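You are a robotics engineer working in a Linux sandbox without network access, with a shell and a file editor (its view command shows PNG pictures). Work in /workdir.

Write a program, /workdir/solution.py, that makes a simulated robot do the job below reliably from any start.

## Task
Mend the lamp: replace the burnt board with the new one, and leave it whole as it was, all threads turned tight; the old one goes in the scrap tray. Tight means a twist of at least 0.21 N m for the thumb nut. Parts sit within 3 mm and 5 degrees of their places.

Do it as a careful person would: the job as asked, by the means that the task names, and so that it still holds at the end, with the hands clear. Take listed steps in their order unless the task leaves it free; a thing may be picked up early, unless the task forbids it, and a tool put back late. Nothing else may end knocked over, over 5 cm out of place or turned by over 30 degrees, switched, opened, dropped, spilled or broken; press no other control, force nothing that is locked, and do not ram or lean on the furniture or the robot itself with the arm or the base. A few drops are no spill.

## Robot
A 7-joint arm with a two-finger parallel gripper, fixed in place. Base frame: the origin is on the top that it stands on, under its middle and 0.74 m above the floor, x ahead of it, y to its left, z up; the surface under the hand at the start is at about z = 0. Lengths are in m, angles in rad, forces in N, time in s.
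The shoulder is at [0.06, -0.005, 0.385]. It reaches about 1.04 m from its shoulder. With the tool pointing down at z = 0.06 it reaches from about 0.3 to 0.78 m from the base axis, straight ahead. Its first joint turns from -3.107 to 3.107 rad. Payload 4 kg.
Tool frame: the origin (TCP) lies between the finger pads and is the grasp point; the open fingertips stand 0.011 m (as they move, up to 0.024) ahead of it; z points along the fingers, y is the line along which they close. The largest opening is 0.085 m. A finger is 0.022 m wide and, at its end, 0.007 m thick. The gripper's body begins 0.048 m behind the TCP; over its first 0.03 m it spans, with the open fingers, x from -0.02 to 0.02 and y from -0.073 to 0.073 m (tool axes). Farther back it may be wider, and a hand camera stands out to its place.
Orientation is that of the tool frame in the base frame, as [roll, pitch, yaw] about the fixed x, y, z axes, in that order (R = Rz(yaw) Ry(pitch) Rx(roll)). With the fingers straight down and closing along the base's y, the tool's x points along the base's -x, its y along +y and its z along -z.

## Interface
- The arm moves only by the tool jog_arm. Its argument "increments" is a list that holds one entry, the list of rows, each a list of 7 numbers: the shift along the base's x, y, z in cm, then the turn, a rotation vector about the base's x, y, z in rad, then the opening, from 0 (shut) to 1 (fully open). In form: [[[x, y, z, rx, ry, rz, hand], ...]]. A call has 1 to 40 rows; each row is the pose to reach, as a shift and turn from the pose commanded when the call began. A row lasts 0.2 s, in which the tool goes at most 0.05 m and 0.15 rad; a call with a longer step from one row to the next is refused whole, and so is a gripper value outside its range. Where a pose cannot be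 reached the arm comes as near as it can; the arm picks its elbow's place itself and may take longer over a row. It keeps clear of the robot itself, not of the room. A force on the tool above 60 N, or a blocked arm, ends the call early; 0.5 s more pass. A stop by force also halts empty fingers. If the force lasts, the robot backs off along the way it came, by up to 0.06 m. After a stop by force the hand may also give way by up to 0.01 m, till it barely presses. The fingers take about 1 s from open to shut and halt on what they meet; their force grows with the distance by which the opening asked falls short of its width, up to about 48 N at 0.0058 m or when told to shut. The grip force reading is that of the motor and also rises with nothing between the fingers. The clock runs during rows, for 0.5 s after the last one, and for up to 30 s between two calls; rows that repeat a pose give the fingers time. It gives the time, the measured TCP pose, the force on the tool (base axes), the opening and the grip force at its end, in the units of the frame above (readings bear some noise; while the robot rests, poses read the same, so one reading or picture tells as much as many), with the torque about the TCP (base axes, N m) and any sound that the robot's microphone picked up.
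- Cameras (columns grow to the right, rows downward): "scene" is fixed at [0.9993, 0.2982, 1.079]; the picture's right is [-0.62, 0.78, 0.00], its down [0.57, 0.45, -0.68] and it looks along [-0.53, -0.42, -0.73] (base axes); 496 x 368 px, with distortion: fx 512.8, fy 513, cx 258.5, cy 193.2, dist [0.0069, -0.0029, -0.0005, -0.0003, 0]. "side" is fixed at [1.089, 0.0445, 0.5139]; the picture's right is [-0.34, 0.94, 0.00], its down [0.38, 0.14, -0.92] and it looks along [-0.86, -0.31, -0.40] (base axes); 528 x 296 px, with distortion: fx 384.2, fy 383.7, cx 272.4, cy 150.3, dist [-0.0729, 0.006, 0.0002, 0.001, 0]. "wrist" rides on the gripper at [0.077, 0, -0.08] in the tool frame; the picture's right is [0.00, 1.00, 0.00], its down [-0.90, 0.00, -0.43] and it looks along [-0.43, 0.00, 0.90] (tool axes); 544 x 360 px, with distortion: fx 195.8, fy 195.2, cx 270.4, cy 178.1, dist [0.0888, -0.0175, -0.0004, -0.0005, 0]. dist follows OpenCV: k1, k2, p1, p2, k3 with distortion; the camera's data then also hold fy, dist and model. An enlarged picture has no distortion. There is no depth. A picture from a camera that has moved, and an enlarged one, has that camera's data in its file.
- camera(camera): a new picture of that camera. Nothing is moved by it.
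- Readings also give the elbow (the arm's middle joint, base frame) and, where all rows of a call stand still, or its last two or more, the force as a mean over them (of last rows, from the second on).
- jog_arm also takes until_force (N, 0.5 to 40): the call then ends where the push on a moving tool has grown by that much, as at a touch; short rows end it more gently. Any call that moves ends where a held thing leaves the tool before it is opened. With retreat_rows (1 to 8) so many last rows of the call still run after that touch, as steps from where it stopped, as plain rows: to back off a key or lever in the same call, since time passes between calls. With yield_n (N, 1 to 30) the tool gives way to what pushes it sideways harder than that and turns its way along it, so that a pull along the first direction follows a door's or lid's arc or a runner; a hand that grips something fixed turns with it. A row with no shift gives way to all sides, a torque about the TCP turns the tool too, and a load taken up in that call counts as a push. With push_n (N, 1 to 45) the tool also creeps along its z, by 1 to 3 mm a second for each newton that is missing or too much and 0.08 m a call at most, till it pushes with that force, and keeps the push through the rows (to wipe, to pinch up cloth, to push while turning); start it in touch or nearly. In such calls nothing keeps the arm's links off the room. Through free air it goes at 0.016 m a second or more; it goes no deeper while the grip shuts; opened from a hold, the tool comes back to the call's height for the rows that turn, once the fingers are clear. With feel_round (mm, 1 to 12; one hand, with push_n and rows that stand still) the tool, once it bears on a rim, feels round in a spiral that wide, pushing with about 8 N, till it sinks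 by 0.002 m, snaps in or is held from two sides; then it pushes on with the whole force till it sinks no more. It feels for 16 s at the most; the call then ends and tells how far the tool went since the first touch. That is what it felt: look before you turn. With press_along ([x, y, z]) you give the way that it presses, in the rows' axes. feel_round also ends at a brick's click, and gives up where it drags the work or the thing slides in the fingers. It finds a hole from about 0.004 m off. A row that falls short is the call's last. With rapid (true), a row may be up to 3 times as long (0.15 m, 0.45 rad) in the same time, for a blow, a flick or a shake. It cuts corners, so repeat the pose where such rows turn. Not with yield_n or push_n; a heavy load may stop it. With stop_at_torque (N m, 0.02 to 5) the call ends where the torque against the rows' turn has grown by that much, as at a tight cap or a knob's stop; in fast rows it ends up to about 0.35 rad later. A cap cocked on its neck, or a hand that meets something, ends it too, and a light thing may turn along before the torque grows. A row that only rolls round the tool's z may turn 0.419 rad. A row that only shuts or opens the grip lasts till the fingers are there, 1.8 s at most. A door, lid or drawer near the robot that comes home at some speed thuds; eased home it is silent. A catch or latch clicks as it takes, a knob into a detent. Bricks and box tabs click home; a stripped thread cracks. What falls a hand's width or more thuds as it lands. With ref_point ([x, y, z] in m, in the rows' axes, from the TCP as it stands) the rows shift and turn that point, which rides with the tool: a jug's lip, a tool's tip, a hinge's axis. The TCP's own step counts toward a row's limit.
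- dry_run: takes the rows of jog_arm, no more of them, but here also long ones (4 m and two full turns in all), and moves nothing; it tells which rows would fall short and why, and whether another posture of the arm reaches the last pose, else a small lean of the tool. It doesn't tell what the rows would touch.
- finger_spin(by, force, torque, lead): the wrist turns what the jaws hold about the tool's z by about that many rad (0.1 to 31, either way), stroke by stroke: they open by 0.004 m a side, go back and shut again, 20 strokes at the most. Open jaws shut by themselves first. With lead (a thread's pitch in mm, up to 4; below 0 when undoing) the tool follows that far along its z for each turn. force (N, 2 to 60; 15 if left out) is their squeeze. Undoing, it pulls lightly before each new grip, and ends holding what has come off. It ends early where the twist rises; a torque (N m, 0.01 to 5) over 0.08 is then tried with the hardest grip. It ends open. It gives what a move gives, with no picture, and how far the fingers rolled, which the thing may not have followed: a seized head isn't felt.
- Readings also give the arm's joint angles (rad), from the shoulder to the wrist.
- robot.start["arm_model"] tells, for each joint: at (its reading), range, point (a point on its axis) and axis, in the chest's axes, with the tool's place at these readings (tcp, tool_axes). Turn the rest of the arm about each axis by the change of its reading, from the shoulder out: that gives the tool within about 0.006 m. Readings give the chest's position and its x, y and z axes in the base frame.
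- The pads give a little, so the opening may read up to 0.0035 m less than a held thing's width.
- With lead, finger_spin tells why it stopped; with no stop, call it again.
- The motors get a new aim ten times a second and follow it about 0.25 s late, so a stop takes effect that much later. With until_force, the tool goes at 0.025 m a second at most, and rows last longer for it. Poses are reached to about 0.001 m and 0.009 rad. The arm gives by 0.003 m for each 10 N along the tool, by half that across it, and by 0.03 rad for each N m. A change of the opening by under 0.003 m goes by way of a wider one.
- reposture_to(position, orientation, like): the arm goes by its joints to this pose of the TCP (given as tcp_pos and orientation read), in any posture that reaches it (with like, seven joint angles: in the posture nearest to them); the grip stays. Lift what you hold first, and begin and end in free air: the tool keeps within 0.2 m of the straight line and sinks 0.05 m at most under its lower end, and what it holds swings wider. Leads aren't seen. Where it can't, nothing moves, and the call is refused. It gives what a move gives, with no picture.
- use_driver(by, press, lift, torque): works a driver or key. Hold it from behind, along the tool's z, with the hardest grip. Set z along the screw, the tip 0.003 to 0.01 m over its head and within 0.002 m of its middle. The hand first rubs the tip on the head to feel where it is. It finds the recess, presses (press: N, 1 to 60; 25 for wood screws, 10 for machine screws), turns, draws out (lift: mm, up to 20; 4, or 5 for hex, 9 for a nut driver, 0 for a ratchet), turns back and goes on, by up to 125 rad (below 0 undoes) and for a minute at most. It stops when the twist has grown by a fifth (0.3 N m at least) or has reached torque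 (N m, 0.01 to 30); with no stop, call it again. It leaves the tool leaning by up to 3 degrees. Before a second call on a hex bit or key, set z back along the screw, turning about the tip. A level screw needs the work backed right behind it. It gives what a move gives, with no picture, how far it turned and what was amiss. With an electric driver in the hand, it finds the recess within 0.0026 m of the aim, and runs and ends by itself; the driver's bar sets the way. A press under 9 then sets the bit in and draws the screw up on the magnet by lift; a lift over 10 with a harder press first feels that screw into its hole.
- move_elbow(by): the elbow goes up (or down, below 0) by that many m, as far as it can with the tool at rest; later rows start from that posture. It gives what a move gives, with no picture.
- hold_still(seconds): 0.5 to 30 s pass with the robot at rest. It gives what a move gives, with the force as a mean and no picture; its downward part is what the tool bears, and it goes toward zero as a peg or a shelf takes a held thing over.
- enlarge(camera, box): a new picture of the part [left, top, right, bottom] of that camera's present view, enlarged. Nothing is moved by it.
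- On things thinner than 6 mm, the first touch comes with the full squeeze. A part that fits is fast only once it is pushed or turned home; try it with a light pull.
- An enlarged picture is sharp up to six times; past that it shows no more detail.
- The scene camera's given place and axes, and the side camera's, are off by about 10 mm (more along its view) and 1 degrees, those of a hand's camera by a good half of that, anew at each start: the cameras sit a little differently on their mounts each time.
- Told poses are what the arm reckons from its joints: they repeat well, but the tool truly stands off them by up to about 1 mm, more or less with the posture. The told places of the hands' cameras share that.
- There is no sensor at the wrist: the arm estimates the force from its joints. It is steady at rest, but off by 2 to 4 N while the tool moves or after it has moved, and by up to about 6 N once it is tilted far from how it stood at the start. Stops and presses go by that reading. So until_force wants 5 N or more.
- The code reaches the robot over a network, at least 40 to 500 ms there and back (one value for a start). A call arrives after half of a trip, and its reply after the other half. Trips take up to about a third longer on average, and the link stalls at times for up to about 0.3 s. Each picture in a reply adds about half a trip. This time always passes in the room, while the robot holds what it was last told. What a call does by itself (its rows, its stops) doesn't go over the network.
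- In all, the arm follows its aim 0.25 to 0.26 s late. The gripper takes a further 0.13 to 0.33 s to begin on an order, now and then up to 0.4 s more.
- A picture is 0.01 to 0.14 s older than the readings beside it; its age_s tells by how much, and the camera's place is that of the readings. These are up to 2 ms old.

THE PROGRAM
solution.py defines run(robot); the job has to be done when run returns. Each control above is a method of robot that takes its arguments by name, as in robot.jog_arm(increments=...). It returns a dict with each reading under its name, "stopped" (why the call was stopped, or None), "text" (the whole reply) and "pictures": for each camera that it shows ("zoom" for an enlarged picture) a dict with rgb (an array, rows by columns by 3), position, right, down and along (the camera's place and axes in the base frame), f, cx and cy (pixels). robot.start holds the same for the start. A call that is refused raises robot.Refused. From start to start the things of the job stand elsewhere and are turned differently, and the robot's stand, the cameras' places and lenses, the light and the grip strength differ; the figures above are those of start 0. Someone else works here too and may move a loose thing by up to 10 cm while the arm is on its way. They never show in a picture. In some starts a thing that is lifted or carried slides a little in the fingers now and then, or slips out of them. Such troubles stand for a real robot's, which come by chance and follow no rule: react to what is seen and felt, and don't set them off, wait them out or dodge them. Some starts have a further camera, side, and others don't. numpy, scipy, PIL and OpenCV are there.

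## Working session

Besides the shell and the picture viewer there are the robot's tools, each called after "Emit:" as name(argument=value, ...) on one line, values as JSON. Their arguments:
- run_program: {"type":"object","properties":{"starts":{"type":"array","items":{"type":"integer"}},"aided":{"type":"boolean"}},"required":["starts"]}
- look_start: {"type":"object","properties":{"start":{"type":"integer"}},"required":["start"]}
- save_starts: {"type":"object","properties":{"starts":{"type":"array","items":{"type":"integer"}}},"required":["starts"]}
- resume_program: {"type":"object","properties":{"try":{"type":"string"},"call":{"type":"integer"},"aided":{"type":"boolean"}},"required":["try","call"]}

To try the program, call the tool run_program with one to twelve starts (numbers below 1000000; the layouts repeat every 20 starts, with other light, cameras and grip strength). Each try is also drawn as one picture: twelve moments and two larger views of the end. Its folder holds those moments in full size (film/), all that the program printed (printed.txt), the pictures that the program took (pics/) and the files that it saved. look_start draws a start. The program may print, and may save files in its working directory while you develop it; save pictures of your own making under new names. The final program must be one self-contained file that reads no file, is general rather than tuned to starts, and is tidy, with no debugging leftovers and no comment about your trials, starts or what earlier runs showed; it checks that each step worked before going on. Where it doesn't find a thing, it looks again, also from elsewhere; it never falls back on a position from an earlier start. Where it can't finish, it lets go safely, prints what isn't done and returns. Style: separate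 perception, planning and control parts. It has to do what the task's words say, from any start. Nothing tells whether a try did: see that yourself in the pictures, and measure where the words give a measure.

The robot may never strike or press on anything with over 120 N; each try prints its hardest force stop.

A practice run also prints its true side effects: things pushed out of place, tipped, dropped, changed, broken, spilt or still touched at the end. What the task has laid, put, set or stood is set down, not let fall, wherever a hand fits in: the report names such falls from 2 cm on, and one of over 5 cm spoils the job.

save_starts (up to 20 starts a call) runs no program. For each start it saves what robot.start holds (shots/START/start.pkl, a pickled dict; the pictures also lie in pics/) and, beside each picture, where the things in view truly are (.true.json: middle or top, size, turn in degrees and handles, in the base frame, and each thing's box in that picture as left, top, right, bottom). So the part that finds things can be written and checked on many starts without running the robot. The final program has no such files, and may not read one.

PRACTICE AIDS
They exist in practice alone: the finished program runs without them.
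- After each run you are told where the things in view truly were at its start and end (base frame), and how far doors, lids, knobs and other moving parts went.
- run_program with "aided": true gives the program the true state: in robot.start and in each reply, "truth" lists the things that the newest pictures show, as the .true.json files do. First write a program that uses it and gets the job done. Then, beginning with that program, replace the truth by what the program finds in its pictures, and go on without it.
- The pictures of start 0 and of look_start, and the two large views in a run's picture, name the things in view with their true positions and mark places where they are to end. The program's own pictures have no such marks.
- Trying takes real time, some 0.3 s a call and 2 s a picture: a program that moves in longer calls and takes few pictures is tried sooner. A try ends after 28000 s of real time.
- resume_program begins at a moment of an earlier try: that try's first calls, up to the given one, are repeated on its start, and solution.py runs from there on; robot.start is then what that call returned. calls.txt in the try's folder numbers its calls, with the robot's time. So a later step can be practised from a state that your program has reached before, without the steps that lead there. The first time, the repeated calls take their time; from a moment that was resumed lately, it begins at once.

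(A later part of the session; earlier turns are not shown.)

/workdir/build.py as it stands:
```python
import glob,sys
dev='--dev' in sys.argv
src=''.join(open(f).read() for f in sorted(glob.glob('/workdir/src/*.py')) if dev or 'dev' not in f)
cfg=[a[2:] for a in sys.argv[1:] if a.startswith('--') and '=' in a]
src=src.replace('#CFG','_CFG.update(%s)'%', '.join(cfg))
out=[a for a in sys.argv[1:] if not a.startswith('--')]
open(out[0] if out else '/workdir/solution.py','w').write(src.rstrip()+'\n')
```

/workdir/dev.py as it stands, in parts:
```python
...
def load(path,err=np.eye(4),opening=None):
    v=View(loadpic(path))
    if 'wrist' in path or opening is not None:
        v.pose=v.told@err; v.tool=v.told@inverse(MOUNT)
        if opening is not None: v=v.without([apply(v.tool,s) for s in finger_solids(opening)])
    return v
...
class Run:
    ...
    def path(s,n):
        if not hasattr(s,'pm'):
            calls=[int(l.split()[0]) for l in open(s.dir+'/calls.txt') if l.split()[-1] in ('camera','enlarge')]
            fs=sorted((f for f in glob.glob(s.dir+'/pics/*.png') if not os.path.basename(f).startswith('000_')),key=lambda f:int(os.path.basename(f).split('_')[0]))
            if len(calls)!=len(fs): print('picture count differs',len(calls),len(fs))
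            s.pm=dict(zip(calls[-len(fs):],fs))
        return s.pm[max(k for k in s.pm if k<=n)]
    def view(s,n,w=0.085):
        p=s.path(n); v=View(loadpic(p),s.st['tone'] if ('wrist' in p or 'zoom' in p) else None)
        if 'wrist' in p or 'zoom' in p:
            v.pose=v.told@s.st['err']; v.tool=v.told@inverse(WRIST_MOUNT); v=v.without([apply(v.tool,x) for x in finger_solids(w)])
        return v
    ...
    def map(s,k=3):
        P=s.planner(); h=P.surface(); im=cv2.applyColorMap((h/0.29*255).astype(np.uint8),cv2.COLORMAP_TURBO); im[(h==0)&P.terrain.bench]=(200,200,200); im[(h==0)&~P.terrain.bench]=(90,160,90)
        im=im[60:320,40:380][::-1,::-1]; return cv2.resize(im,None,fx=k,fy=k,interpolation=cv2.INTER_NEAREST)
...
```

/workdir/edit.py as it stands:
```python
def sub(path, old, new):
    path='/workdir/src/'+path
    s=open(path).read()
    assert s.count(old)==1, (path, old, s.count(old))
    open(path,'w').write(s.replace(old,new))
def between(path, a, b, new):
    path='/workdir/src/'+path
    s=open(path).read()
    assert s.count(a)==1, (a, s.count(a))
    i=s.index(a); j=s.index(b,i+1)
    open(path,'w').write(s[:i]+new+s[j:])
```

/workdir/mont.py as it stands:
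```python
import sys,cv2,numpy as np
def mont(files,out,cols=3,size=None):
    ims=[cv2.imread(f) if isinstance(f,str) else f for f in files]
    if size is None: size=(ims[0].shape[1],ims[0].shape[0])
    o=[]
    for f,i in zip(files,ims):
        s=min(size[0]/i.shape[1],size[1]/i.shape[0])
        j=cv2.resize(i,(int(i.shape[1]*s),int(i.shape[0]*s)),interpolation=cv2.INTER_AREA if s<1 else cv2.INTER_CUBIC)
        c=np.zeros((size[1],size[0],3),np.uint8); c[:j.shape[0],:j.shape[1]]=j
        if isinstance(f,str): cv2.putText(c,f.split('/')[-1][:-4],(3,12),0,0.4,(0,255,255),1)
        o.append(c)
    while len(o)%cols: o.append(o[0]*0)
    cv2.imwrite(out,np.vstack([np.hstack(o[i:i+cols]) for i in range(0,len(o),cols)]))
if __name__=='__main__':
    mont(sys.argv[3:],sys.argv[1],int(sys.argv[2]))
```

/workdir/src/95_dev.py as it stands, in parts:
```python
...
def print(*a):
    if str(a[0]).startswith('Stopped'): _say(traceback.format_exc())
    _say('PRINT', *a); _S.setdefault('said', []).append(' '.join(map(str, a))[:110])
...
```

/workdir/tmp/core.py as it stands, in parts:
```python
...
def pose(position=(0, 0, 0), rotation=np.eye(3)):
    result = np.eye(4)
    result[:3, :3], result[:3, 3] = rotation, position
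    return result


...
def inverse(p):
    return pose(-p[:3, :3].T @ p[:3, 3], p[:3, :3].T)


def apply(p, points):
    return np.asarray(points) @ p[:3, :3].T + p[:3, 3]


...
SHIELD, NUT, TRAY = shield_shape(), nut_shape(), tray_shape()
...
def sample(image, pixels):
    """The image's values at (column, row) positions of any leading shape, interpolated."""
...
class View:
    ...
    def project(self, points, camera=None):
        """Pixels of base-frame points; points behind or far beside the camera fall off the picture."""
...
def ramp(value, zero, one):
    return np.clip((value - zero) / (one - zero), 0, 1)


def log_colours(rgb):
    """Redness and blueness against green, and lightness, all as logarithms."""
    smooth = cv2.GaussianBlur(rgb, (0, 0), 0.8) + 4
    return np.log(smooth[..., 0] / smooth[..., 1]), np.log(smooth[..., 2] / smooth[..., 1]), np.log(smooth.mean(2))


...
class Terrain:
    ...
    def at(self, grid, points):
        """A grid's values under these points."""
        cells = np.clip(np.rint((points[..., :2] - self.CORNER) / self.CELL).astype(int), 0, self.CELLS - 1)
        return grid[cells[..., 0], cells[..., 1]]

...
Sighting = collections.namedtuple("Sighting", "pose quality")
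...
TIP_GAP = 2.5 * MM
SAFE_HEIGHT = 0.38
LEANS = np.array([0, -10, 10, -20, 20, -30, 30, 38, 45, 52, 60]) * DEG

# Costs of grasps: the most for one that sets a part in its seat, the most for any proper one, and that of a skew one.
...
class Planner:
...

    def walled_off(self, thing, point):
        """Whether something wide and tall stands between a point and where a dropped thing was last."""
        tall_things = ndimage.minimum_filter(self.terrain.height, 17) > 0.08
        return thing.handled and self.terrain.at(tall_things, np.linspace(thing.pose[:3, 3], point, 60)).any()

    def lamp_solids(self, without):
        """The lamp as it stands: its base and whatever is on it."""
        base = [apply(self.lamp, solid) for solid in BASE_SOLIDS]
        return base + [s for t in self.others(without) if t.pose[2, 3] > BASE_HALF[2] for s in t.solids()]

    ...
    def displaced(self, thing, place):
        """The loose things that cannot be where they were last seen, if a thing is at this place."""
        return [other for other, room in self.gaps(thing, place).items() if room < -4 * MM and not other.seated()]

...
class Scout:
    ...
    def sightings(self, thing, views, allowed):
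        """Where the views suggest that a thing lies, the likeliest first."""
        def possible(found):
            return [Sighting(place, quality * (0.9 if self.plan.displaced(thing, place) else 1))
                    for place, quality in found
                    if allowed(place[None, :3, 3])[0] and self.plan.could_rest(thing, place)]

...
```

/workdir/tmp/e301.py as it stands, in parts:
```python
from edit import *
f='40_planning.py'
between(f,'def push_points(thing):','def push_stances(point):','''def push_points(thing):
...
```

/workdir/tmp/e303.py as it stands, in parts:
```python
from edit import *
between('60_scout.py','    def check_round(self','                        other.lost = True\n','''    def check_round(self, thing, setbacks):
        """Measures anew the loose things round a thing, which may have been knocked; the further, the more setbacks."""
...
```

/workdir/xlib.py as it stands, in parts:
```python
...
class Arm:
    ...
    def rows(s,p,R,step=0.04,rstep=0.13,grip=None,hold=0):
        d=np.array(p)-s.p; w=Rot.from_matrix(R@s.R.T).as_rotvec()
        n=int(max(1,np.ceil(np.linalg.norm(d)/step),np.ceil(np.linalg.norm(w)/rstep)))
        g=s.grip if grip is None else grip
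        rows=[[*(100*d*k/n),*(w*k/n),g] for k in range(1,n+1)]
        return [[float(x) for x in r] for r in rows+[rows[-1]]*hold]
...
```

```bash
cd /workdir && cat t20.py | cut -c1-220; sed -n 30,60p dev.py | cut -c1-220; sed -n 1,62p src/25_colour.py
```

```text
from dev import *
def setup(r,n):
    R=Run(r); e=R.entry(n); info=e[3]; P=R.planner(); T={t.name:t for t in P.things}
    for nm,p,lost in info['things']: T[nm].pose,T[nm].lost=p,lost
    th=T[info['name']]; th.handled=True
    rows=[l.split() for l in open(R.dir+'/calls.txt') if l.split()[-1] in('camera','enlarge') and int(l.split()[0])<=n]
    kind=rows[-1][-1]; calls=[int(x[0]) for x in rows if x[-1]==kind][-info['views']:]
    S=Scout.__new__(Scout); S.plan=P; views=[R.view(c) for c in calls]
    return R,e,P,T,th,S,views
        s.dir=f'/workdir/runs/{name}'; s.st=pickle.load(open(s.dir+'/state.pkl','rb')); s.log=s.st['log']; s.lamp=s.st['lamp']
    def path(s,n):
        if not hasattr(s,'pm'):
            calls=[int(l.split()[0]) for l in open(s.dir+'/calls.txt') if l.split()[-1] in ('camera','enlarge')]
            fs=sorted((f for f in glob.glob(s.dir+'/pics/*.png') if not os.path.basename(f).startswith('000_')),key=lambda f:int(os.path.basename(f).split('_')[0]))
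            if len(calls)!=len(fs): print('picture count differs',len(calls),len(fs))
            s.pm=dict(zip(calls[-len(fs):],fs))
        return s.pm[max(k for k in s.pm if k<=n)]
    def view(s,n,w=0.085):
        p=s.path(n); v=View(loadpic(p),s.st['tone'] if ('wrist' in p or 'zoom' in p) else None)
        if 'wrist' in p or 'zoom' in p:
            v.pose=v.told@s.st['err']; v.tool=v.told@inverse(WRIST_MOUNT); v=v.without([apply(v.tool,x) for x in finger_solids(w)])
        return v
    def entry(s,n): return [e for e in s.log if e[0]==n][-1]
    def show(s,n,k=1):
        e=s.entry(n); v=s.view(n,e[6]); return draw(v,[(getattr(core,e[2]),e[4])] if e[4] is not None else [],k)
    def planner(s):
        P=Planner(); P.lamp=s.lamp; P.terrain.height=s.st['height'].astype(np.float32); P.terrain.bench=s.st['bench']
        sh={'shield':SHIELD,'window':WINDOW,'reflector':REFLECTOR,'burnt board':BURNT_BOARD,'new board':NEW_BOARD,'scrap tray':TRAY}
        for n,p,seat,spot in s.st['things']:
            t=Thing(n,sh.get(n,NUT),p); t.seat=seat; t.spot=spot; P.things.append(t)
        return P
    def map(s,k=3):
        P=s.planner(); h=P.surface(); im=cv2.applyColorMap((h/0.29*255).astype(np.uint8),cv2.COLORMAP_TURBO); im[(h==0)&P.terrain.bench]=(200,200,200); im[(h==0)&~P.terrain.bench]=(90,160,90)
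        im=im[60:320,40:380][::-1,::-1]; return cv2.resize(im,None,fx=k,fy=k,interpolation=cv2.INTER_NEAREST)
def true_pose(e):
    names={'NEW_BOARD':'board','BURNT_BOARD':'burnt board','REFLECTOR':'reflector','WINDOW':'lamp window','SHIELD':'amber shield','NUT':'thumb nut'}
    c=[t for t in e[7] or [] if t['name']==names.get(e[2])]
    if not c or e[4] is None: return None
    return min(c,key=lambda t:np.linalg.norm(t['centre']-e[4][:3,3]))
# ======================================================================================
# Perception: colours, searching and the lie of the bench
# ======================================================================================

def ramp(value, zero, one):
    return np.clip((value - zero) / (one - zero), 0, 1)


def log_colours(rgb):
    """Redness and blueness against green, and lightness, all as logarithms."""
    smooth = cv2.GaussianBlur(rgb, (0, 0), 0.8) + 4
    return np.log(smooth[..., 0] / smooth[..., 1]), np.log(smooth[..., 2] / smooth[..., 1]), np.log(smooth.mean(2))


def bench_tone(rgb):
    """The bench's log colour: the bluest of the common greys in a wide picture."""
    red, blue, light = log_colours(rgb)
    lit = light > np.log(45)
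    counts, reds, blues = np.histogram2d(red[lit], blue[lit], bins=40, range=[[-0.28, 0.12], [-0.18, 0.22]])
    counts = ndimage.gaussian_filter(counts, 1.5, mode="constant")
    peaks = np.argwhere((counts == ndimage.maximum_filter(counts, 5)) & (counts >= 0.15 * counts.max()))
    i, j = max(peaks, key=lambda peak: peak[1] - peak[0])
    near = lit & (np.hypot(red - reds[i] - 0.005, blue - blues[j] - 0.005) < 0.04)
    return np.array([np.median(c[near]) for c in (red, blue, light)]) if near.any() else np.array([0, 0, np.log(128)])


def colour_classes(rgb, tone):
    """How much each pixel belongs to each class of colour, judged against the bench's tone."""
    red, blue, light = (channel - float(level) for channel, level in zip(log_colours(rgb), tone))
    glare = ramp(light, 0.3, 0.45) * ramp(red - blue, 0.06, 0.12)
    grey = ramp(red - blue, 0.07, 0.13) * ramp(red, 0.32, 0.22) * ramp(blue, -0.45, -0.33)
    green = ramp(red, 0.09, 0.03) * ramp(blue, -0.11, -0.19)
    lit = ramp(light, -1.1, -0.8)
    return {
        "bench": ramp(np.abs(red - blue), 0.115, 0.075) * ramp(np.abs(red + blue), 0.13, 0.08) * lit,
        "floor": ramp(red, 0.13, 0.08) * ramp(blue, -0.2, -0.26) * lit,
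        "amber": np.maximum(ramp(red, 0.45, 0.7) * ramp(blue, -0.45, -0.75), 0.3 * glare),
        "copper": ramp(red, 0.17, 0.3) * ramp(blue, -0.16, -0.3) * ramp(blue, -1.4, -1.0) * ramp(red + blue, 0.75, 0.5),
        "red": ramp(red, 0.45, 0.7) * ramp(blue, -0.5, -0.3),
        "blue": ramp(blue - red, 0.15, 0.3),
        "metal": np.maximum(grey * ramp(light, -1.6, -1.2), glare),
        "black": np.maximum(grey * ramp(light, 0.1, -0.15), (1 - lit) * ramp(np.abs(red), 0.45, 0.3)),
        "circuit": np.maximum(green, 0.8 * glare),
        "scorched": np.maximum(ramp(red - blue, 0.2, 0.35) * (1 - green), np.maximum(1 - lit, 0.6 * glare)),
    }


def likeness(shape, places, views, apart=True):
    """How well each of these poses (n x 4 x 4) of a shape explains the views' colours, up to 1.

    With apart, the colour must also end where the shape does.
    """
    def mean(view, name, points):
        pixels = view.project(points)
        seen = sample(view.open, pixels)
        return (sample(view.classes[name], pixels) * seen).sum(1) / (seen.sum(1) + 1e-6), seen.mean(1)

    tinted, middle = apply_all(places, shape.tinted), apply_all(places, shape.middle)
    fringe = places[:, None, :3, 3] + shape.fringe if shape.round else apply_all(places, shape.fringe)
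    total, weight = 0.0, 0.0
    for view in views:
        inside, seen = mean(view, shape.tint, tinted)
```

```bash
cd /workdir; cat > tmp/t33.py <<'EOF'
from dev import *
import multiprocessing as mp
def work(r):
    R=Run(r); out=[]
    lines=[l.split() for l in open(R.dir+'/calls.txt') if l.split()[-1] in('camera','enlarge')]
    for e in R.log:
        if e[1]!='sightings' or e[2]!='NUT' or not e[7]: continue
        n=e[0]; rows=[x for x in lines if int(x[0])<=n]; kind=rows[-1][-1]
        views=[R.view(int(x[0])) for x in rows if x[-1]==kind][-e[3]['views']:] if 0 else [R.view(c) for c in [int(x[0]) for x in rows if x[-1]==kind][-e[3]['views']:]]
        for p,q in e[3]['found'][:1]:
            if q<0.3: continue
            c=[t['centre'] for t in e[7] if t['name']=='thumb nut']; d=min([np.linalg.norm(x-p[:3,3]) for x in c]+[9])
            ring=p[:3,3]+NUT.fringe; b=[];pa=[];w=[]
            for v in views:
                px=v.project(ring); o=sample(v.open,px); red,blue,light=(ch-float(l) for ch,l in zip(log_colours(v.rgb),R.st['tone']))
                b+=list(sample(v.classes['bench'],px)*o); pa+=list(sample((ramp(red-blue,.07,.13)*ramp(red,.32,.22)*ramp(light,-.35,-.1)*(red>0.0)).astype(np.float32),px)*o); w+=list(o)
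            out.append((r,n,kind,q,d,sum(b)/(sum(w)+1e-6),sum(pa)/(sum(w)+1e-6),(inverse(R.lamp)@p)[:3,3]))
    return out
rs=[os.path.basename(d) for k in ('022','026','027','034') for d in sorted(glob.glob(f'runs/{k}_start*')) if os.path.exists(d+'/state.pkl')]
with mp.Pool(2) as p: res=sum(p.map(work,rs),[])
pickle.dump(res,open('tmp/t33.pkl','wb'))
T=[x for x in res if x[4]<.015]; F=[x for x in res if x[4]>=.015]
print(len(T),len(F))
print('true, most paper:'); [print(x[0],x[1],x[2],'q%.2f bench %.2f paper %.2f'%(x[3],x[5],x[6]),x[7].round(2)) for x in sorted(T,key=lambda x:-x[6])[:8]]
print('false close-ups q>.45:'); [print(x[0],x[1],'q%.2f bench %.2f paper %.2f'%(x[3],x[5],x[6]),x[7].round(2)) for x in F if x[2]=='enlarge' and x[3]>.45]
print('false wide: paper',np.round(sorted(x[6] for x in F if x[2]!='enlarge'),1))
EOF
PYTHONPATH=.:$PYTHONPATH timeout 560 python3 tmp/t33.py 2>&1 | tail -40
```

```text
034_start130 976 camera q0.85 bench 0.31 paper 0.12 [-0.08  0.    0.12]
022_start48 681 camera q0.94 bench 0.75 paper 0.10 [0.1  0.13 0.01]
false close-ups q>.45:
022_start46 281 q0.87 bench 0.83 paper 0.00 [-0.03  0.05  0.04]
022_start46 303 q0.82 bench 0.83 paper 0.00 [-0.03  0.06  0.05]
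022_start46 345 q0.83 bench 0.80 paper 0.00 [-0.03  0.06  0.03]
022_start49 1164 q0.50 bench 0.30 paper 0.53 [ 0.2  -0.17  0.01]
022_start49 1308 q0.46 bench 0.13 paper 0.56 [ 0.29 -0.17  0.01]
022_start49 1344 q0.48 bench 0.25 paper 0.07 [0.11 0.06 0.03]
022_start49 1435 q0.49 bench 0.36 paper 0.38 [ 0.2  -0.16  0.01]
022_start49 1717 q0.46 bench 0.00 paper 0.60 [ 0.02 -0.23  0.01]
022_start49 1759 q0.58 bench 0.21 paper 0.65 [ 0.21 -0.17  0.01]
022_start49 2063 q0.51 bench 0.28 paper 0.47 [ 0.21 -0.17  0.01]
022_start49 2098 q0.54 bench 0.00 paper 0.92 [ 0.25 -0.22  0.01]
022_start49 2143 q0.55 bench 0.41 paper 0.18 [ 0.1  -0.05  0.12]
022_start49 2194 q0.46 bench 0.11 paper 0.63 [ 0.11 -0.19  0.01]
022_start49 2230 q0.48 bench 0.47 paper 0.00 [ 0.02 -0.04  0.07]
022_start49 2444 q0.56 bench 0.00 paper 0.71 [ 0.02 -0.23  0.01]
022_start49 2531 q0.67 bench 0.48 paper 0.07 [0.11 0.03 0.07]
022_start49 2587 q0.50 bench 0.27 paper 0.61 [ 0.21 -0.17  0.01]
022_start49 2637 q0.50 bench 0.00 paper 0.60 [ 0.03 -0.23  0.01]
022_start49 2661 q0.49 bench 0.00 paper 0.64 [-0.03 -0.25  0.01]
022_start49 2694 q0.49 bench 0.00 paper 0.55 [ 0.02 -0.23  0.01]
022_start50 876 q0.52 bench 0.00 paper 0.00 [0.38 0.04 0.04]
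022_start50 905 q0.50 bench 0.25 paper 0.63 [-0.24  0.23  0.01]
022_start50 944 q0.51 bench 0.58 paper 0.13 [0.11 0.19 0.02]
022_start50 1007 q0.55 bench 0.36 paper 0.57 [-0.14  0.21  0.02]
022_start50 1052 q0.50 bench 0.50 paper 0.09 [-0.06  0.5   0.01]
022_start50 1131 q0.49 bench 0.38 paper 0.50 [-0.23  0.22  0.01]
022_start50 1226 q0.50 bench 0.31 paper 0.66 [-0.21  0.19  0.01]
034_start123 256 q0.68 bench 0.27 paper 0.45 [-0.02  0.24  0.01]
034_start131 1027 q0.76 bench 0.38 paper 0.31 [-0.16  0.21  0.01]
034_start131 1077 q0.62 bench 0.40 paper 0.33 [-0.16  0.21  0.01]
034_start131 1115 q0.61 bench 0.23 paper 0.52 [-0.16  0.22  0.01]
034_start131 1156 q0.65 bench 0.39 paper 0.36 [-0.16  0.21  0.01]
034_start131 1182 q0.65 bench 0.41 paper 0.34 [-0.17  0.21  0.01]
034_start131 1220 q0.56 bench 0.46 paper 0.34 [-0.15  0.21  0.01]
034_start131 1301 q0.81 bench 0.86 paper 0.00 [0.   0.06 0.04]
false wide: paper [0.  0.  0.  0.  0.  0.  0.  0.  0.  0.  0.  0.  0.  0.  0.  0.  0.  0.  0.  0.  0.  0.  0.  0.  0.  0.  0.  0.  0.1 0.2 0.2 0.3 0.3 0.3 0.3 0.4 0.4 0.4 0.5 0.5 0.5 0.6 0.6 0.7
 0.7 0.7 0.7 0.7 0.7 0.7 0.7 0.7 0.7 0.7 0.7 0.7 0.7 0.8 0.8 0.8 0.8 0.8 0.9 0.9 0.9 0.9 1. ]
```

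```bash
cd /workdir && python3 - <<'EOF'
import pickle,numpy as np
res=pickle.load(open('tmp/t33.pkl','rb'))
T=[x for x in res if x[4]<.015]; print(len(T),len(res)-len(T))
for x in sorted(T,key=lambda x:-x[6])[:7]: print(x[0],x[1],x[2],'q%.2f bench %.2f paper %.2f'%(x[3],x[5],x[6]),x[7].round(2))
print('lowest true close-up q',np.round(sorted(x[3] for x in T if x[2]=='enlarge')[:12],2))
print('widest true',np.round(sorted(abs(x[7][1]) for x in T)[-5:],2),np.round(sorted(abs(x[7][0]) for x in T)[-5:],2))
EOF
awk -F'[][ ]' '$2>=236 && $2<=300' runs/034_start123/log.txt | cut -c1-200 | head -24; grep -n "^SURE\|SURE, \|LIKELY =" src/*.py | head -3
```

```text
306 152
034_start126 818 enlarge q0.84 bench 0.53 paper 0.47 [ 0.14 -0.29  0.01]
034_start126 806 camera q0.98 bench 0.53 paper 0.47 [ 0.14 -0.29  0.01]
022_start48 699 enlarge q0.94 bench 0.80 paper 0.15 [0.1  0.13 0.01]
034_start121 352 enlarge q0.82 bench 0.62 paper 0.14 [-0.18  0.03  0.03]
034_start121 340 camera q0.72 bench 0.53 paper 0.13 [-0.18  0.03  0.03]
026_start82 929 camera q0.81 bench 0.06 paper 0.12 [0.04 0.   0.12]
034_start130 976 camera q0.85 bench 0.31 paper 0.12 [-0.08  0.    0.12]
lowest true close-up q [0.53 0.59 0.6  0.65 0.65 0.66 0.67 0.68 0.68 0.68 0.69 0.69]
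widest true [0.17 0.19 0.19 0.29 0.29] [0.27 0.28 0.28 0.28 0.28]
[241 568s]    -> (['(15.9 230.4 13.9 y29.3 t89.9) q0.16', '(18.7 227.3 12.4 y36.4 t52.9) q0.13', '(19.4 225.8 16.9 y-119.7 t115.9) q0.13'], 'err [-249.1   43.4  -99.1] yaw 29.3 true tilt 0')
[241 568s] study first thumb nut [0.251 0.439 0.012] {'close': True} q [ 1.8  0.9  0.2  1.8 -0.2  1.  -1. ]
[256 618s]    -> (['(331.6 426.9 13.8 y0.5 t90.0) q0.68', '(337.9 426.9 11.3 y1.6 t89.8) q0.59', '(338.7 423.2 16.8 y176.9 t116.0) q0.42'], 'err [ 66.6 239.9 -99.2] yaw 0.5 true tilt 0')
[260 656s]    confirm NUT (264.6 187.0 113.0 y-0.3 t0.0) q0.94 1 err [-0.4 -0.   0. ] yaw -0.3 true tilt 0 
[260 656s] take second thumb nut (264.6 187.0 129.1 y29.7 t180.0) 0.05  q [ 0.9  0.3  0.2  2.3 -0.1  0.6 -0.7]
[265 662s]    confirm NUT (264.8 186.3 113.0 y-0.3 t0.0) q0.86 1 err [-0.2 -0.7  0. ] yaw -0.3 true tilt 0 
[272 670s] unscrew second thumb nut  q [ 0.7  0.5 -0.   2.4  0.   0.2 -0.2]
src/30_recognise.py:14:SURE, LIKELY = 0.6, 0.45
```

```bash
cd /workdir && awk -F'[][ ]' '$2>=195 && $2<=241' runs/034_start123/log.txt | cut -c1-215 | tail -9; grep -A7 -m1 -n "hunt first thumb" <(awk -F'[][ ]' '$2>=300' runs/034_start123/log.txt) | cut -c1-215; sed -n 62,100p src/25_colour.py; sed -n 8,134p src/30_recognise.py
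```

```text
[205 462s] reposture (531.9 48.2 380.0 y5.8 t180.0)  q [-0.1  0.4 -0.2  1.4  0.1  1.3 -0.1]
[214 474s]    -> (['(665.5 9.9 12.4 y129.1 t53.0) q0.14', '(667.5 126.7 12.4 y74.9 t53.0) q0.13', '(665.1 15.0 10.0 y111.0 t0.0) q0.12'], 'err [ 164.5 -182.1    2.4] yaw -35.9 true tilt 0')
[214 474s] study first thumb nut [0.05  0.189 0.   ] {'close': False} q [-0.2  1.  -0.4  2.4 -0.3 -0.9 -0.8]
[216 507s] reposture (531.3 48.1 380.0 y5.8 t180.0)  q [ 0.2  0.4  0.2  1.4 -0.1  1.3  0.1]
[222 521s] reposture (286.9 353.4 380.0 y57.3 t180.0)  q [ 0.7  0.3 -0.3  1.6  0.1  1.3 -0.1]
[229 533s]    -> (['(28.7 243.1 12.4 y-35.9 t53.0) q0.47', '(28.8 242.6 13.9 y-68.9 t90.0) q0.34', '(250.9 439.2 12.4 y94.0 t53.0) q0.32'], 'err [-236.3   56.1 -100.6] yaw -35.9 true tilt 0')
[229 533s] study first thumb nut [0.029 0.243 0.012] {'close': True} q [ 1.3  0.8 -0.5  1.8  0.3  1.2  0.8]
[241 568s]    -> (['(15.9 230.4 13.9 y29.3 t89.9) q0.16', '(18.7 227.3 12.4 y36.4 t52.9) q0.13', '(19.4 225.8 16.9 y-119.7 t115.9) q0.13'], 'err [-249.1   43.4  -99.1] yaw 29.3 true tilt 0')
[241 568s] study first thumb nut [0.251 0.439 0.012] {'close': True} q [ 1.8  0.9  0.2  1.8 -0.2  1.  -1. ]
218:[917 2034s] hunt first thumb nut   q [ 0.9  0.3 -0.1  1.8  0.   0.9 -0.1]
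219-[917 2034s] study first thumb nut [0.332 0.428 0.   ] {'close': False} q [ 0.9  0.3 -0.1  1.8  0.   0.9 -0.1]
220-[926 2049s]    -> (['(500.2 191.4 10.0 y74.3 t0.0) q0.92', '(502.7 188.1 13.8 y-139.4 t90.0) q0.83', '(504.3 185.8 10.0 y81.2 t180.0) q0.82'], 'err [-0.8 -0.6 -0. ] yaw 89.3 true tilt 0')
221-[926 2049s] study first thumb nut [0.5   0.191 0.01 ] {'close': True} q [ 0.7  0.4 -0.4  1.8  0.2  0.8  1. ]
222-[938 2076s]    -> (['(500.8 192.3 10.0 y2.5 t0.0) q0.60', '(501.4 192.3 11.7 y94.6 t4.1) q0.59', '(499.0 190.7 12.4 y131.6 t53.0) q0.49'], 'err [-0.2  0.3  0. ] yaw 17.5 true tilt 0')
223-[942 2109s]    confirm NUT (567.7 197.3 12.5 y18.9 t2.9) q0.91 1 err [0.7 0.3 2.5] yaw -32.1 true tilt 0 
224-[942 2109s] take first thumb nut (500.8 192.3 26.1 y2.5 t180.0) 0.05  q [ 0.5  0.9  0.2  1.5 -0.2  0.8 -0.2]
225-[947 2114s]    confirm NUT (500.3 192.0 10.0 y2.5 t0.0) q0.69 1 err [-0.7 -0.   0. ] yaw 17.5 true tilt 0 
        inside, seen = mean(view, shape.tint, tinted)
        if shape.face:
            shows_face = ((view.pose[:3, 3] - places[:, :3, 3]) * places[:, :3, 2]).sum(1) > 0.03
            top = np.where(shows_face, mean(view, shape.face, middle)[0], mean(view, shape.tint, middle)[0])
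            inside = np.sqrt(inside * top)
        if apart:
            inside = inside * (1 - mean(view, shape.tint, fringe)[0]) * (0.8 + 0.2 * mean(view, "bench", fringe)[0])
        total, weight = total + seen ** 2 * inside, weight + seen ** 2
    return total / np.maximum(weight, 0.7 if apart else 0.15)


def resting_height(shape, attitude):
    """The height of a shape's middle when it rests on the bench so turned."""
    return -(shape.corners @ attitude[2]).min()


def hunches(shape, views, attitude, level, count=6000):
    """Poses at a given attitude and height that each lay one tinted point on a pixel of that tint."""
    random, found = np.random.default_rng(1), []
    for view in views:
        pixels = np.argwhere(view.classes[shape.tint] * view.open > 0.6)[:, ::-1]
        if len(pixels):
            places = np.tile(np.eye(4), (count, 1, 1))
            yaws = random.uniform(-np.pi, np.pi, count)
            places[:, :3, :3] = Rotation.from_rotvec(np.outer(yaws, Z)).as_matrix() @ attitude
            anchors = np.einsum("nij,nj->ni", places[:, :3, :3], random.choice(shape.tinted, count))
            places[:, :3, 3] = view.on_level(random.choice(pixels, count), level + anchors[:, 2]) - anchors
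            places[:, 2, 3] = level
            found.append(places)
    return np.concatenate(found) if found else np.zeros((0, 4, 4))


def polish(shape, place, views, spread, axes=np.eye(3), rounds=7):
    """Climbs to the likeliest pose nearby; spread is per shift along and turn about the axes."""
    random, centre, spread = np.random.default_rng(2), np.zeros(6), np.asarray(spread, float)
    for _ in range(rounds):
        twists = centre + random.normal(size=(200, 6)) * spread
        elite = twists[np.argsort(-likeness(shape, moved_all(place, twists, axes), views))[:20]]
        centre, spread = elite.mean(0), 0.8 * elite.std(0) + 0.2 * spread
# How far a fit may shift and turn a thing: level on the bench, lying anyhow, and between the fingers.
LEVEL = np.array([8 * MM, 8 * MM, 0.1 * MM, 0.05 * DEG, 0.05 * DEG, 5 * DEG])
FREE = np.array([4 * MM, 4 * MM, 3 * MM, 3 * DEG, 3 * DEG, 3 * DEG])
GRIPPED = np.array([4 * MM, 0.3 * MM, 3 * MM, 0.2 * DEG, 4 * DEG, 0.3 * DEG])

Sighting = collections.namedtuple("Sighting", "pose quality")
SURE, LIKELY = 0.6, 0.45


def right_way_up(place, views):
    """How well close-ups bear out which way a nut points: its top is evenly dark, the end of its collar bright."""
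    def lightness(view, radii, z):
        pixels = view.project(apply(place, [r * heading(a) + z * Z for r in radii for a in np.arange(12) * np.pi / 6]))
        return np.log(sample(view.rgb, pixels).mean(1) + 4)

    ratings = []
    for view in views:
        facing = unit(apply(inverse(place), view.pose[:3, 3]))[2] if view.grain > 1 else 0
        if facing > 0.25:
            top = lightness(view, (5.2 * MM, 8 * MM, 11 * MM), NUT.half[2])
            ratings.append(ramp(np.percentile(top, 85) - np.percentile(top, 35), 1.2, 0.55))
        elif facing < -0.25:
            collar, head = lightness(view, [5.2 * MM], -NUT.half[2]), lightness(view, [11 * MM], NUT_NECK)
            ratings.append(ramp(np.median(collar) - np.median(head), 0.1, 0.45))
    return 0.3 + 0.7 * np.mean(ratings or [1])


def examine(shape, guess, views, spread, axes=None, apart=False):
    """Fits a guess to the edges and rates the outcome by edges and colour, from 0 to 1."""
    axes = turn(Z * bearing(guess[:3, 0])) if axes is None else axes
    place, support = fit_pose(shape, guess, views, spread, axes)
    quality = support * ramp(likeness(shape, place[None], views, apart)[0], 0.1, 0.6)
    return Sighting(place, float(quality * (right_way_up(place, views) if shape.round else 1)))


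def rests_on_bench(shape, place):
    return abs(place[2, 3] - resting_height(shape, place[:3, :3])) < 1 * MM and (
        shape.round or np.abs(place[2, :3]).max() > np.cos(1 * DEG))


def confirm(shape, expected, views, level):
    """Looks for a thing just where it is expected; level says that its height and tilt should be as expected."""
    sighting = examine(shape, expected, views, LEVEL if level else FREE / 2)
    if sighting.quality < 0.75:
        other = examine(shape, expected, views, FREE)
        sighting = other if other.quality > sighting.quality + 0.15 else sighting
    return sighting


def attitudes(shape):
    """The ways in which a thing can lie on the bench and be told apart."""
    if shape is TRAY:
        return [UPRIGHT]
    if shape.round:
        return [UPRIGHT, ON_RIM, ON_SIDE, ON_EDGE, UPSIDE_DOWN]
    return [UPRIGHT, ON_SIDE] if shape.reversible else [UPRIGHT, ON_SIDE, UPSIDE_DOWN]


def find_flat(shape, views, allowed):
    """Sightings of a thing that lies on the bench where allowed(positions) holds.

    Colour does not tell which way a tipped nut points, so its edges are tried all round.
    """
    sightings = []
    for attitude in attitudes(shape):
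        tipped = shape.round and abs(attitude[2, 2]) < 0.9
        turns, spread = np.arange(12 if tipped else 1) * np.pi / 6, LEVEL * (1, 1, 1, 1, 1, 2 if tipped else 1)
        for place, _ in search(shape, views, None, attitude, allowed, 2):
            guesses = [turned(place, Z * angle, apply(place, 3 * MM * Z)) for angle in turns]
            sightings.append(max((examine(shape, guess, views, spread, apart=shape.round) for guess in guesses),
                                 key=lambda sighting: sighting.quality))
    return sightings


def find_propped(shape, views, allowed):
    """Sightings of a thing that leans on something or lies on it."""
    sightings = []
    for attitude, level in itertools.product(attitudes(shape), (0.018, 0.04, 0.068, 0.095, 0.12)):
        for place, _ in search(shape, views, level, attitude, allowed, 1):
            place, score = polish(shape, place, views, [0.008, 0.008, 0.012, 0.25, 0.25, 0.1], rounds=10)
            if score > 0.25:
                place = examine(shape, place, views, 2 * FREE).pose
                place, quality = examine(shape, place, views, FREE, apart=shape.round)
                sightings.append(Sighting(place, 0.92 * quality))
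    return sightings


def find_in_hand(shape, expected, view, tool):
    """Looks for a held thing, which may have slid along the pads or swung between them."""
    axes, spread = tool[:3, :3], GRIPPED * (1, 1, 0.6, 1, 0.1, 1) if shape.round else GRIPPED
    sighting = examine(shape, expected, [view], spread, axes)
    if sighting.quality < 0.7:
        other = examine(shape, polish(shape, expected, [view], 3 * GRIPPED, axes)[0], [view], spread, axes)
        sighting = other if other.quality > sighting.quality + 0.1 else sighting
    return sighting


class Cameras:
    """Takes pictures, with the wrist camera's calibration applied and the fingers masked out."""

    def __init__(self, robot):
        self.robot, self.mount_error, self.tone, self.latest = robot, np.eye(4), None, None
        self.fixed = [name for name in robot.start["pictures"] if name != "wrist"]

    def wrist_view(self, picture, opening):
        view = View(picture, self.tone)
        view.pose = view.told @ self.mount_error
        return view.without([apply(view.told @ inverse(WRIST_MOUNT), solid) for solid in finger_solids(opening)])

    def wrist(self, opening):
        self.latest = self.wrist_view(self.robot.camera(camera="wrist")["pictures"]["wrist"], opening)
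        return self.latest

    def close_up(self, points, opening):
        """An enlarged wrist picture round some points, from where the latest one was taken."""
        height, width = self.latest.open.shape
        pixels = self.latest.project(points)
        middle, half = pixels.mean(0), max(np.ptp(pixels, axis=0).max() * 0.6 + 20, 55) * np.array([1.4, 1])
        low = np.clip(middle - half, 0, np.maximum((width, height) - 2 * half, 0))
        box = [int(v) for v in np.r_[low, np.minimum(low + 2 * half, (width, height))]]
        return self.wrist_view(self.robot.enlarge(camera="wrist", box=box)["pictures"]["zoom"], opening)

    def room(self):
        """New pictures from the fixed cameras."""
        return [View(self.robot.camera(camera=name)["pictures"][name]) for name in self.fixed]
```

```bash
cd /workdir && awk -F'[][ ]' '$2>=135 && $2<=204' runs/034_start123/log.txt | grep -v reposture | cut -c1-215 | tail -13
```

```text
[155 284s] INJECTED DROP first thumb nut [0.5232, 0.1902, 0.0791]
[155 284s] PRINT Trying again: the thing slipped out of the fingers.
[155 284s] recover  q [ 0.2  0.9 -0.3  1.7  0.4  0.6  0.7]
[156 290s] hunt first thumb nut   q [ 0.2  0.8 -0.3  1.6  0.3  0.7  0.7]
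[156 290s] study first thumb nut [0.524 0.189 0.   ] {'close': False} q [ 0.2  0.8 -0.3  1.6  0.3  0.7  0.7]
[166 306s]    -> (['(500.5 192.8 10.0 y-124.7 t0.0) q0.71', '(501.9 192.7 17.4 y62.1 t169.4) q0.67', '(502.0 195.7 12.4 y-17.7 t53.0) q0.65'], 'err [-0.5  0.8  0. ] yaw 70.3 true tilt 0')
[166 306s] study first thumb nut [0.5   0.193 0.01 ] {'close': True} q [ 0.5  0.6  0.2  1.6 -0.2  0.9 -1.1]
[178 346s]    -> (['(501.6 192.6 11.9 y23.4 t1.5) q0.59', '(500.8 192.5 10.0 y2.6 t0.0) q0.55', '(499.5 191.0 12.5 y131.1 t53.0) q0.48'], 'err [0.6 0.6 1.9] yaw 38.4 true tilt 0')
[178 346s] study first thumb nut [0.301 0.224 0.083] {'close': True} q [ 0.2  1.1 -0.4  1.1  0.4  1.3  1. ]
[190 392s]    -> (['(275.5 220.6 72.7 y-179.7 t82.5) q0.36', '(275.2 220.6 72.3 y161.1 t82.4) q0.29', '(278.8 227.3 78.6 y1.3 t88.4) q0.19'], 'err [ 10.5  33.6 -40.3] yaw 0.3 true tilt 0')
[190 392s] study first thumb nut [0.35  0.187 0.   ] {'close': False} q [ 0.8  0.5  0.1  2.  -0.   0.8 -1.2]
[199 432s]    -> (['(501.7 192.0 10.0 y23.6 t0.0) q0.76', '(498.4 192.3 16.8 y87.2 t116.0) q0.66', '(503.6 190.0 12.3 y-142.3 t53.0) q0.65'], 'err [ 0.7 -0.   0. ] yaw 38.6 true tilt 0')
[199 432s] study first thumb nut [0.602 0.055 0.017] {'close': True} q [ 0.2  0.4 -0.5  2.1  0.3  0.7  0.9]
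```

```bash
cd /workdir && cat > tmp/e304.py <<'EOF'
from edit import *
sub('25_colour.py','''        "circuit": np.maximum(green, 0.8 * glare),
''','''        "paper": grey * ramp(light, -0.35, -0.1) * (1 - green),
        "circuit": np.maximum(green, 0.8 * glare),
''')
sub('30_recognise.py','''def examine(shape, guess, views, spread, axes=None, apart=False):
    """Fits a guess to the edges and rates the outcome by edges and colour, from 0 to 1."""
''','''def off_paper(place, views):
    """A rating that falls for a nut with paper round it, because the leaflet shows pictures of nuts."""
    pixels = [view.project(place[:3, 3] + NUT.fringe) for view in views]
    paper = sum(sample(view.classes["paper"] * view.open, ring).sum() for view, ring in zip(views, pixels))
    seen = sum(sample(view.open, ring).sum() for view, ring in zip(views, pixels))
    return 1 - 0.3 * ramp(paper / max(seen, 1), 0.18, 0.3)


def examine(shape, guess, views, spread, axes=None, apart=False):
    """Fits a guess to the edges and rates the outcome by edges and colour, from 0 to 1."""
''')
sub('60_scout.py','''            return [Sighting(place, quality * (0.9 if self.plan.displaced(thing, place) else 1))
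                    for place, quality in found
''','''            return [Sighting(place, quality * credit(place)) for place, quality in found
''')
sub('60_scout.py','''        def possible(found):
''','''        def credit(place):
            doubt = 0.9 if self.plan.displaced(thing, place) else 1
            return doubt * off_paper(place, views) if thing.shape.round else doubt

        def possible(found):
''')
between('40_planning.py','    def walled_off(self, thing, point):','    def lamp_solids','''    def walled_off(self, thing, point):
        """Whether a dropped thing is not to be sought at a point: far beside the lamp, or behind something tall."""
        tall_things = ndimage.minimum_filter(self.terrain.height, 17) > 0.08
        return thing.handled and (abs(apply(inverse(self.lamp), point)[1]) > SEARCH_DEPTH
                                  or self.terrain.at(tall_things, np.linspace(thing.pose[:3, 3], point, 60)).any())

''')
sub('40_planning.py','''SAFE_HEIGHT = 0.38
''','''SAFE_HEIGHT = 0.38
SEARCH_DEPTH = 0.37
''')
EOF
PYTHONPATH=. python3 tmp/e304.py && python3 build.py tmp/core.py && python3 lint.py | grep -v shadows
sed -i 's/            out.append((r,n,kind,q,d,sum(b)\/(sum(w)+1e-6),sum(pa)\/(sum(w)+1e-6),/            out.append((r,n,kind,q,d,sum(b)\/(sum(w)+1e-6),float(off_paper(p,views)),/; /^print(len(T)/,$d' tmp/t33.py && cat >> tmp/t33.py <<'EOF'
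print('true marked down:',[(x[0][4:],x[1],round(x[3],2),round(x[6],2)) for x in T if x[6]<1])
print('false close-ups, q before -> after:',[(round(x[3],2),round(x[3]*x[6],2)) for x in F if x[2]=='enlarge' and x[3]>.5 and abs(x[7][1])>.14])
EOF
PYTHONPATH=.:$PYTHONPATH timeout 560 python3 tmp/t33.py 2>&1 | tail; sed -n '/def sightings/,/overturned = /p' src/60_scout.py
```

```text
long [] lines 2221
true marked down: []
false close-ups, q before -> after: [(0.5, 0.35), (0.58, 0.41), (0.51, 0.36), (0.54, 0.38), (0.56, 0.39), (0.5, 0.35), (0.5, 0.35), (0.51, 0.51), (0.55, 0.38), (0.5, 0.5), (0.5, 0.35), (0.68, 0.48), (0.76, 0.53), (0.62, 0.43), (0.61, 0.42), (0.65, 0.46), (0.65, 0.45), (0.56, 0.39)]
    def sightings(self, thing, views, allowed):
        """Where the views suggest that a thing lies, the likeliest first."""
        def credit(place):
            doubt = 0.9 if self.plan.displaced(thing, place) else 1
            return doubt * off_paper(place, views) if thing.shape.round else doubt

        def possible(found):
            return [Sighting(place, quality * credit(place)) for place, quality in found
                    if allowed(place[None, :3, 3])[0] and self.plan.could_rest(thing, place)]

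        twins = [other for other in self.plan.others(thing) if other.shape.tint == thing.shape.tint]
        views = [view.without([solid for twin in twins for solid in twin.solids()]) for view in views]
        lamp = self.plan.lamp_solids(thing)
        found = possible(find_flat(thing.shape, [view.without(lamp) for view in views], allowed))
        if thing.handled and not any(sighting.quality > 0.85 for sighting in found):
            found += possible(find_propped(thing.shape, views, allowed))
        if thing.seat is not None:
            found.append(examine(thing.shape, thing.seat, views, FREE))
        overturned = 1.0 if thing.handled else 0.65
```

```bash
cd /workdir && cp -r src bak/src_0800 && python3 build.py --dev --drop=0.3 --seed=3 --cap=4200
```

```text
(no output)
```

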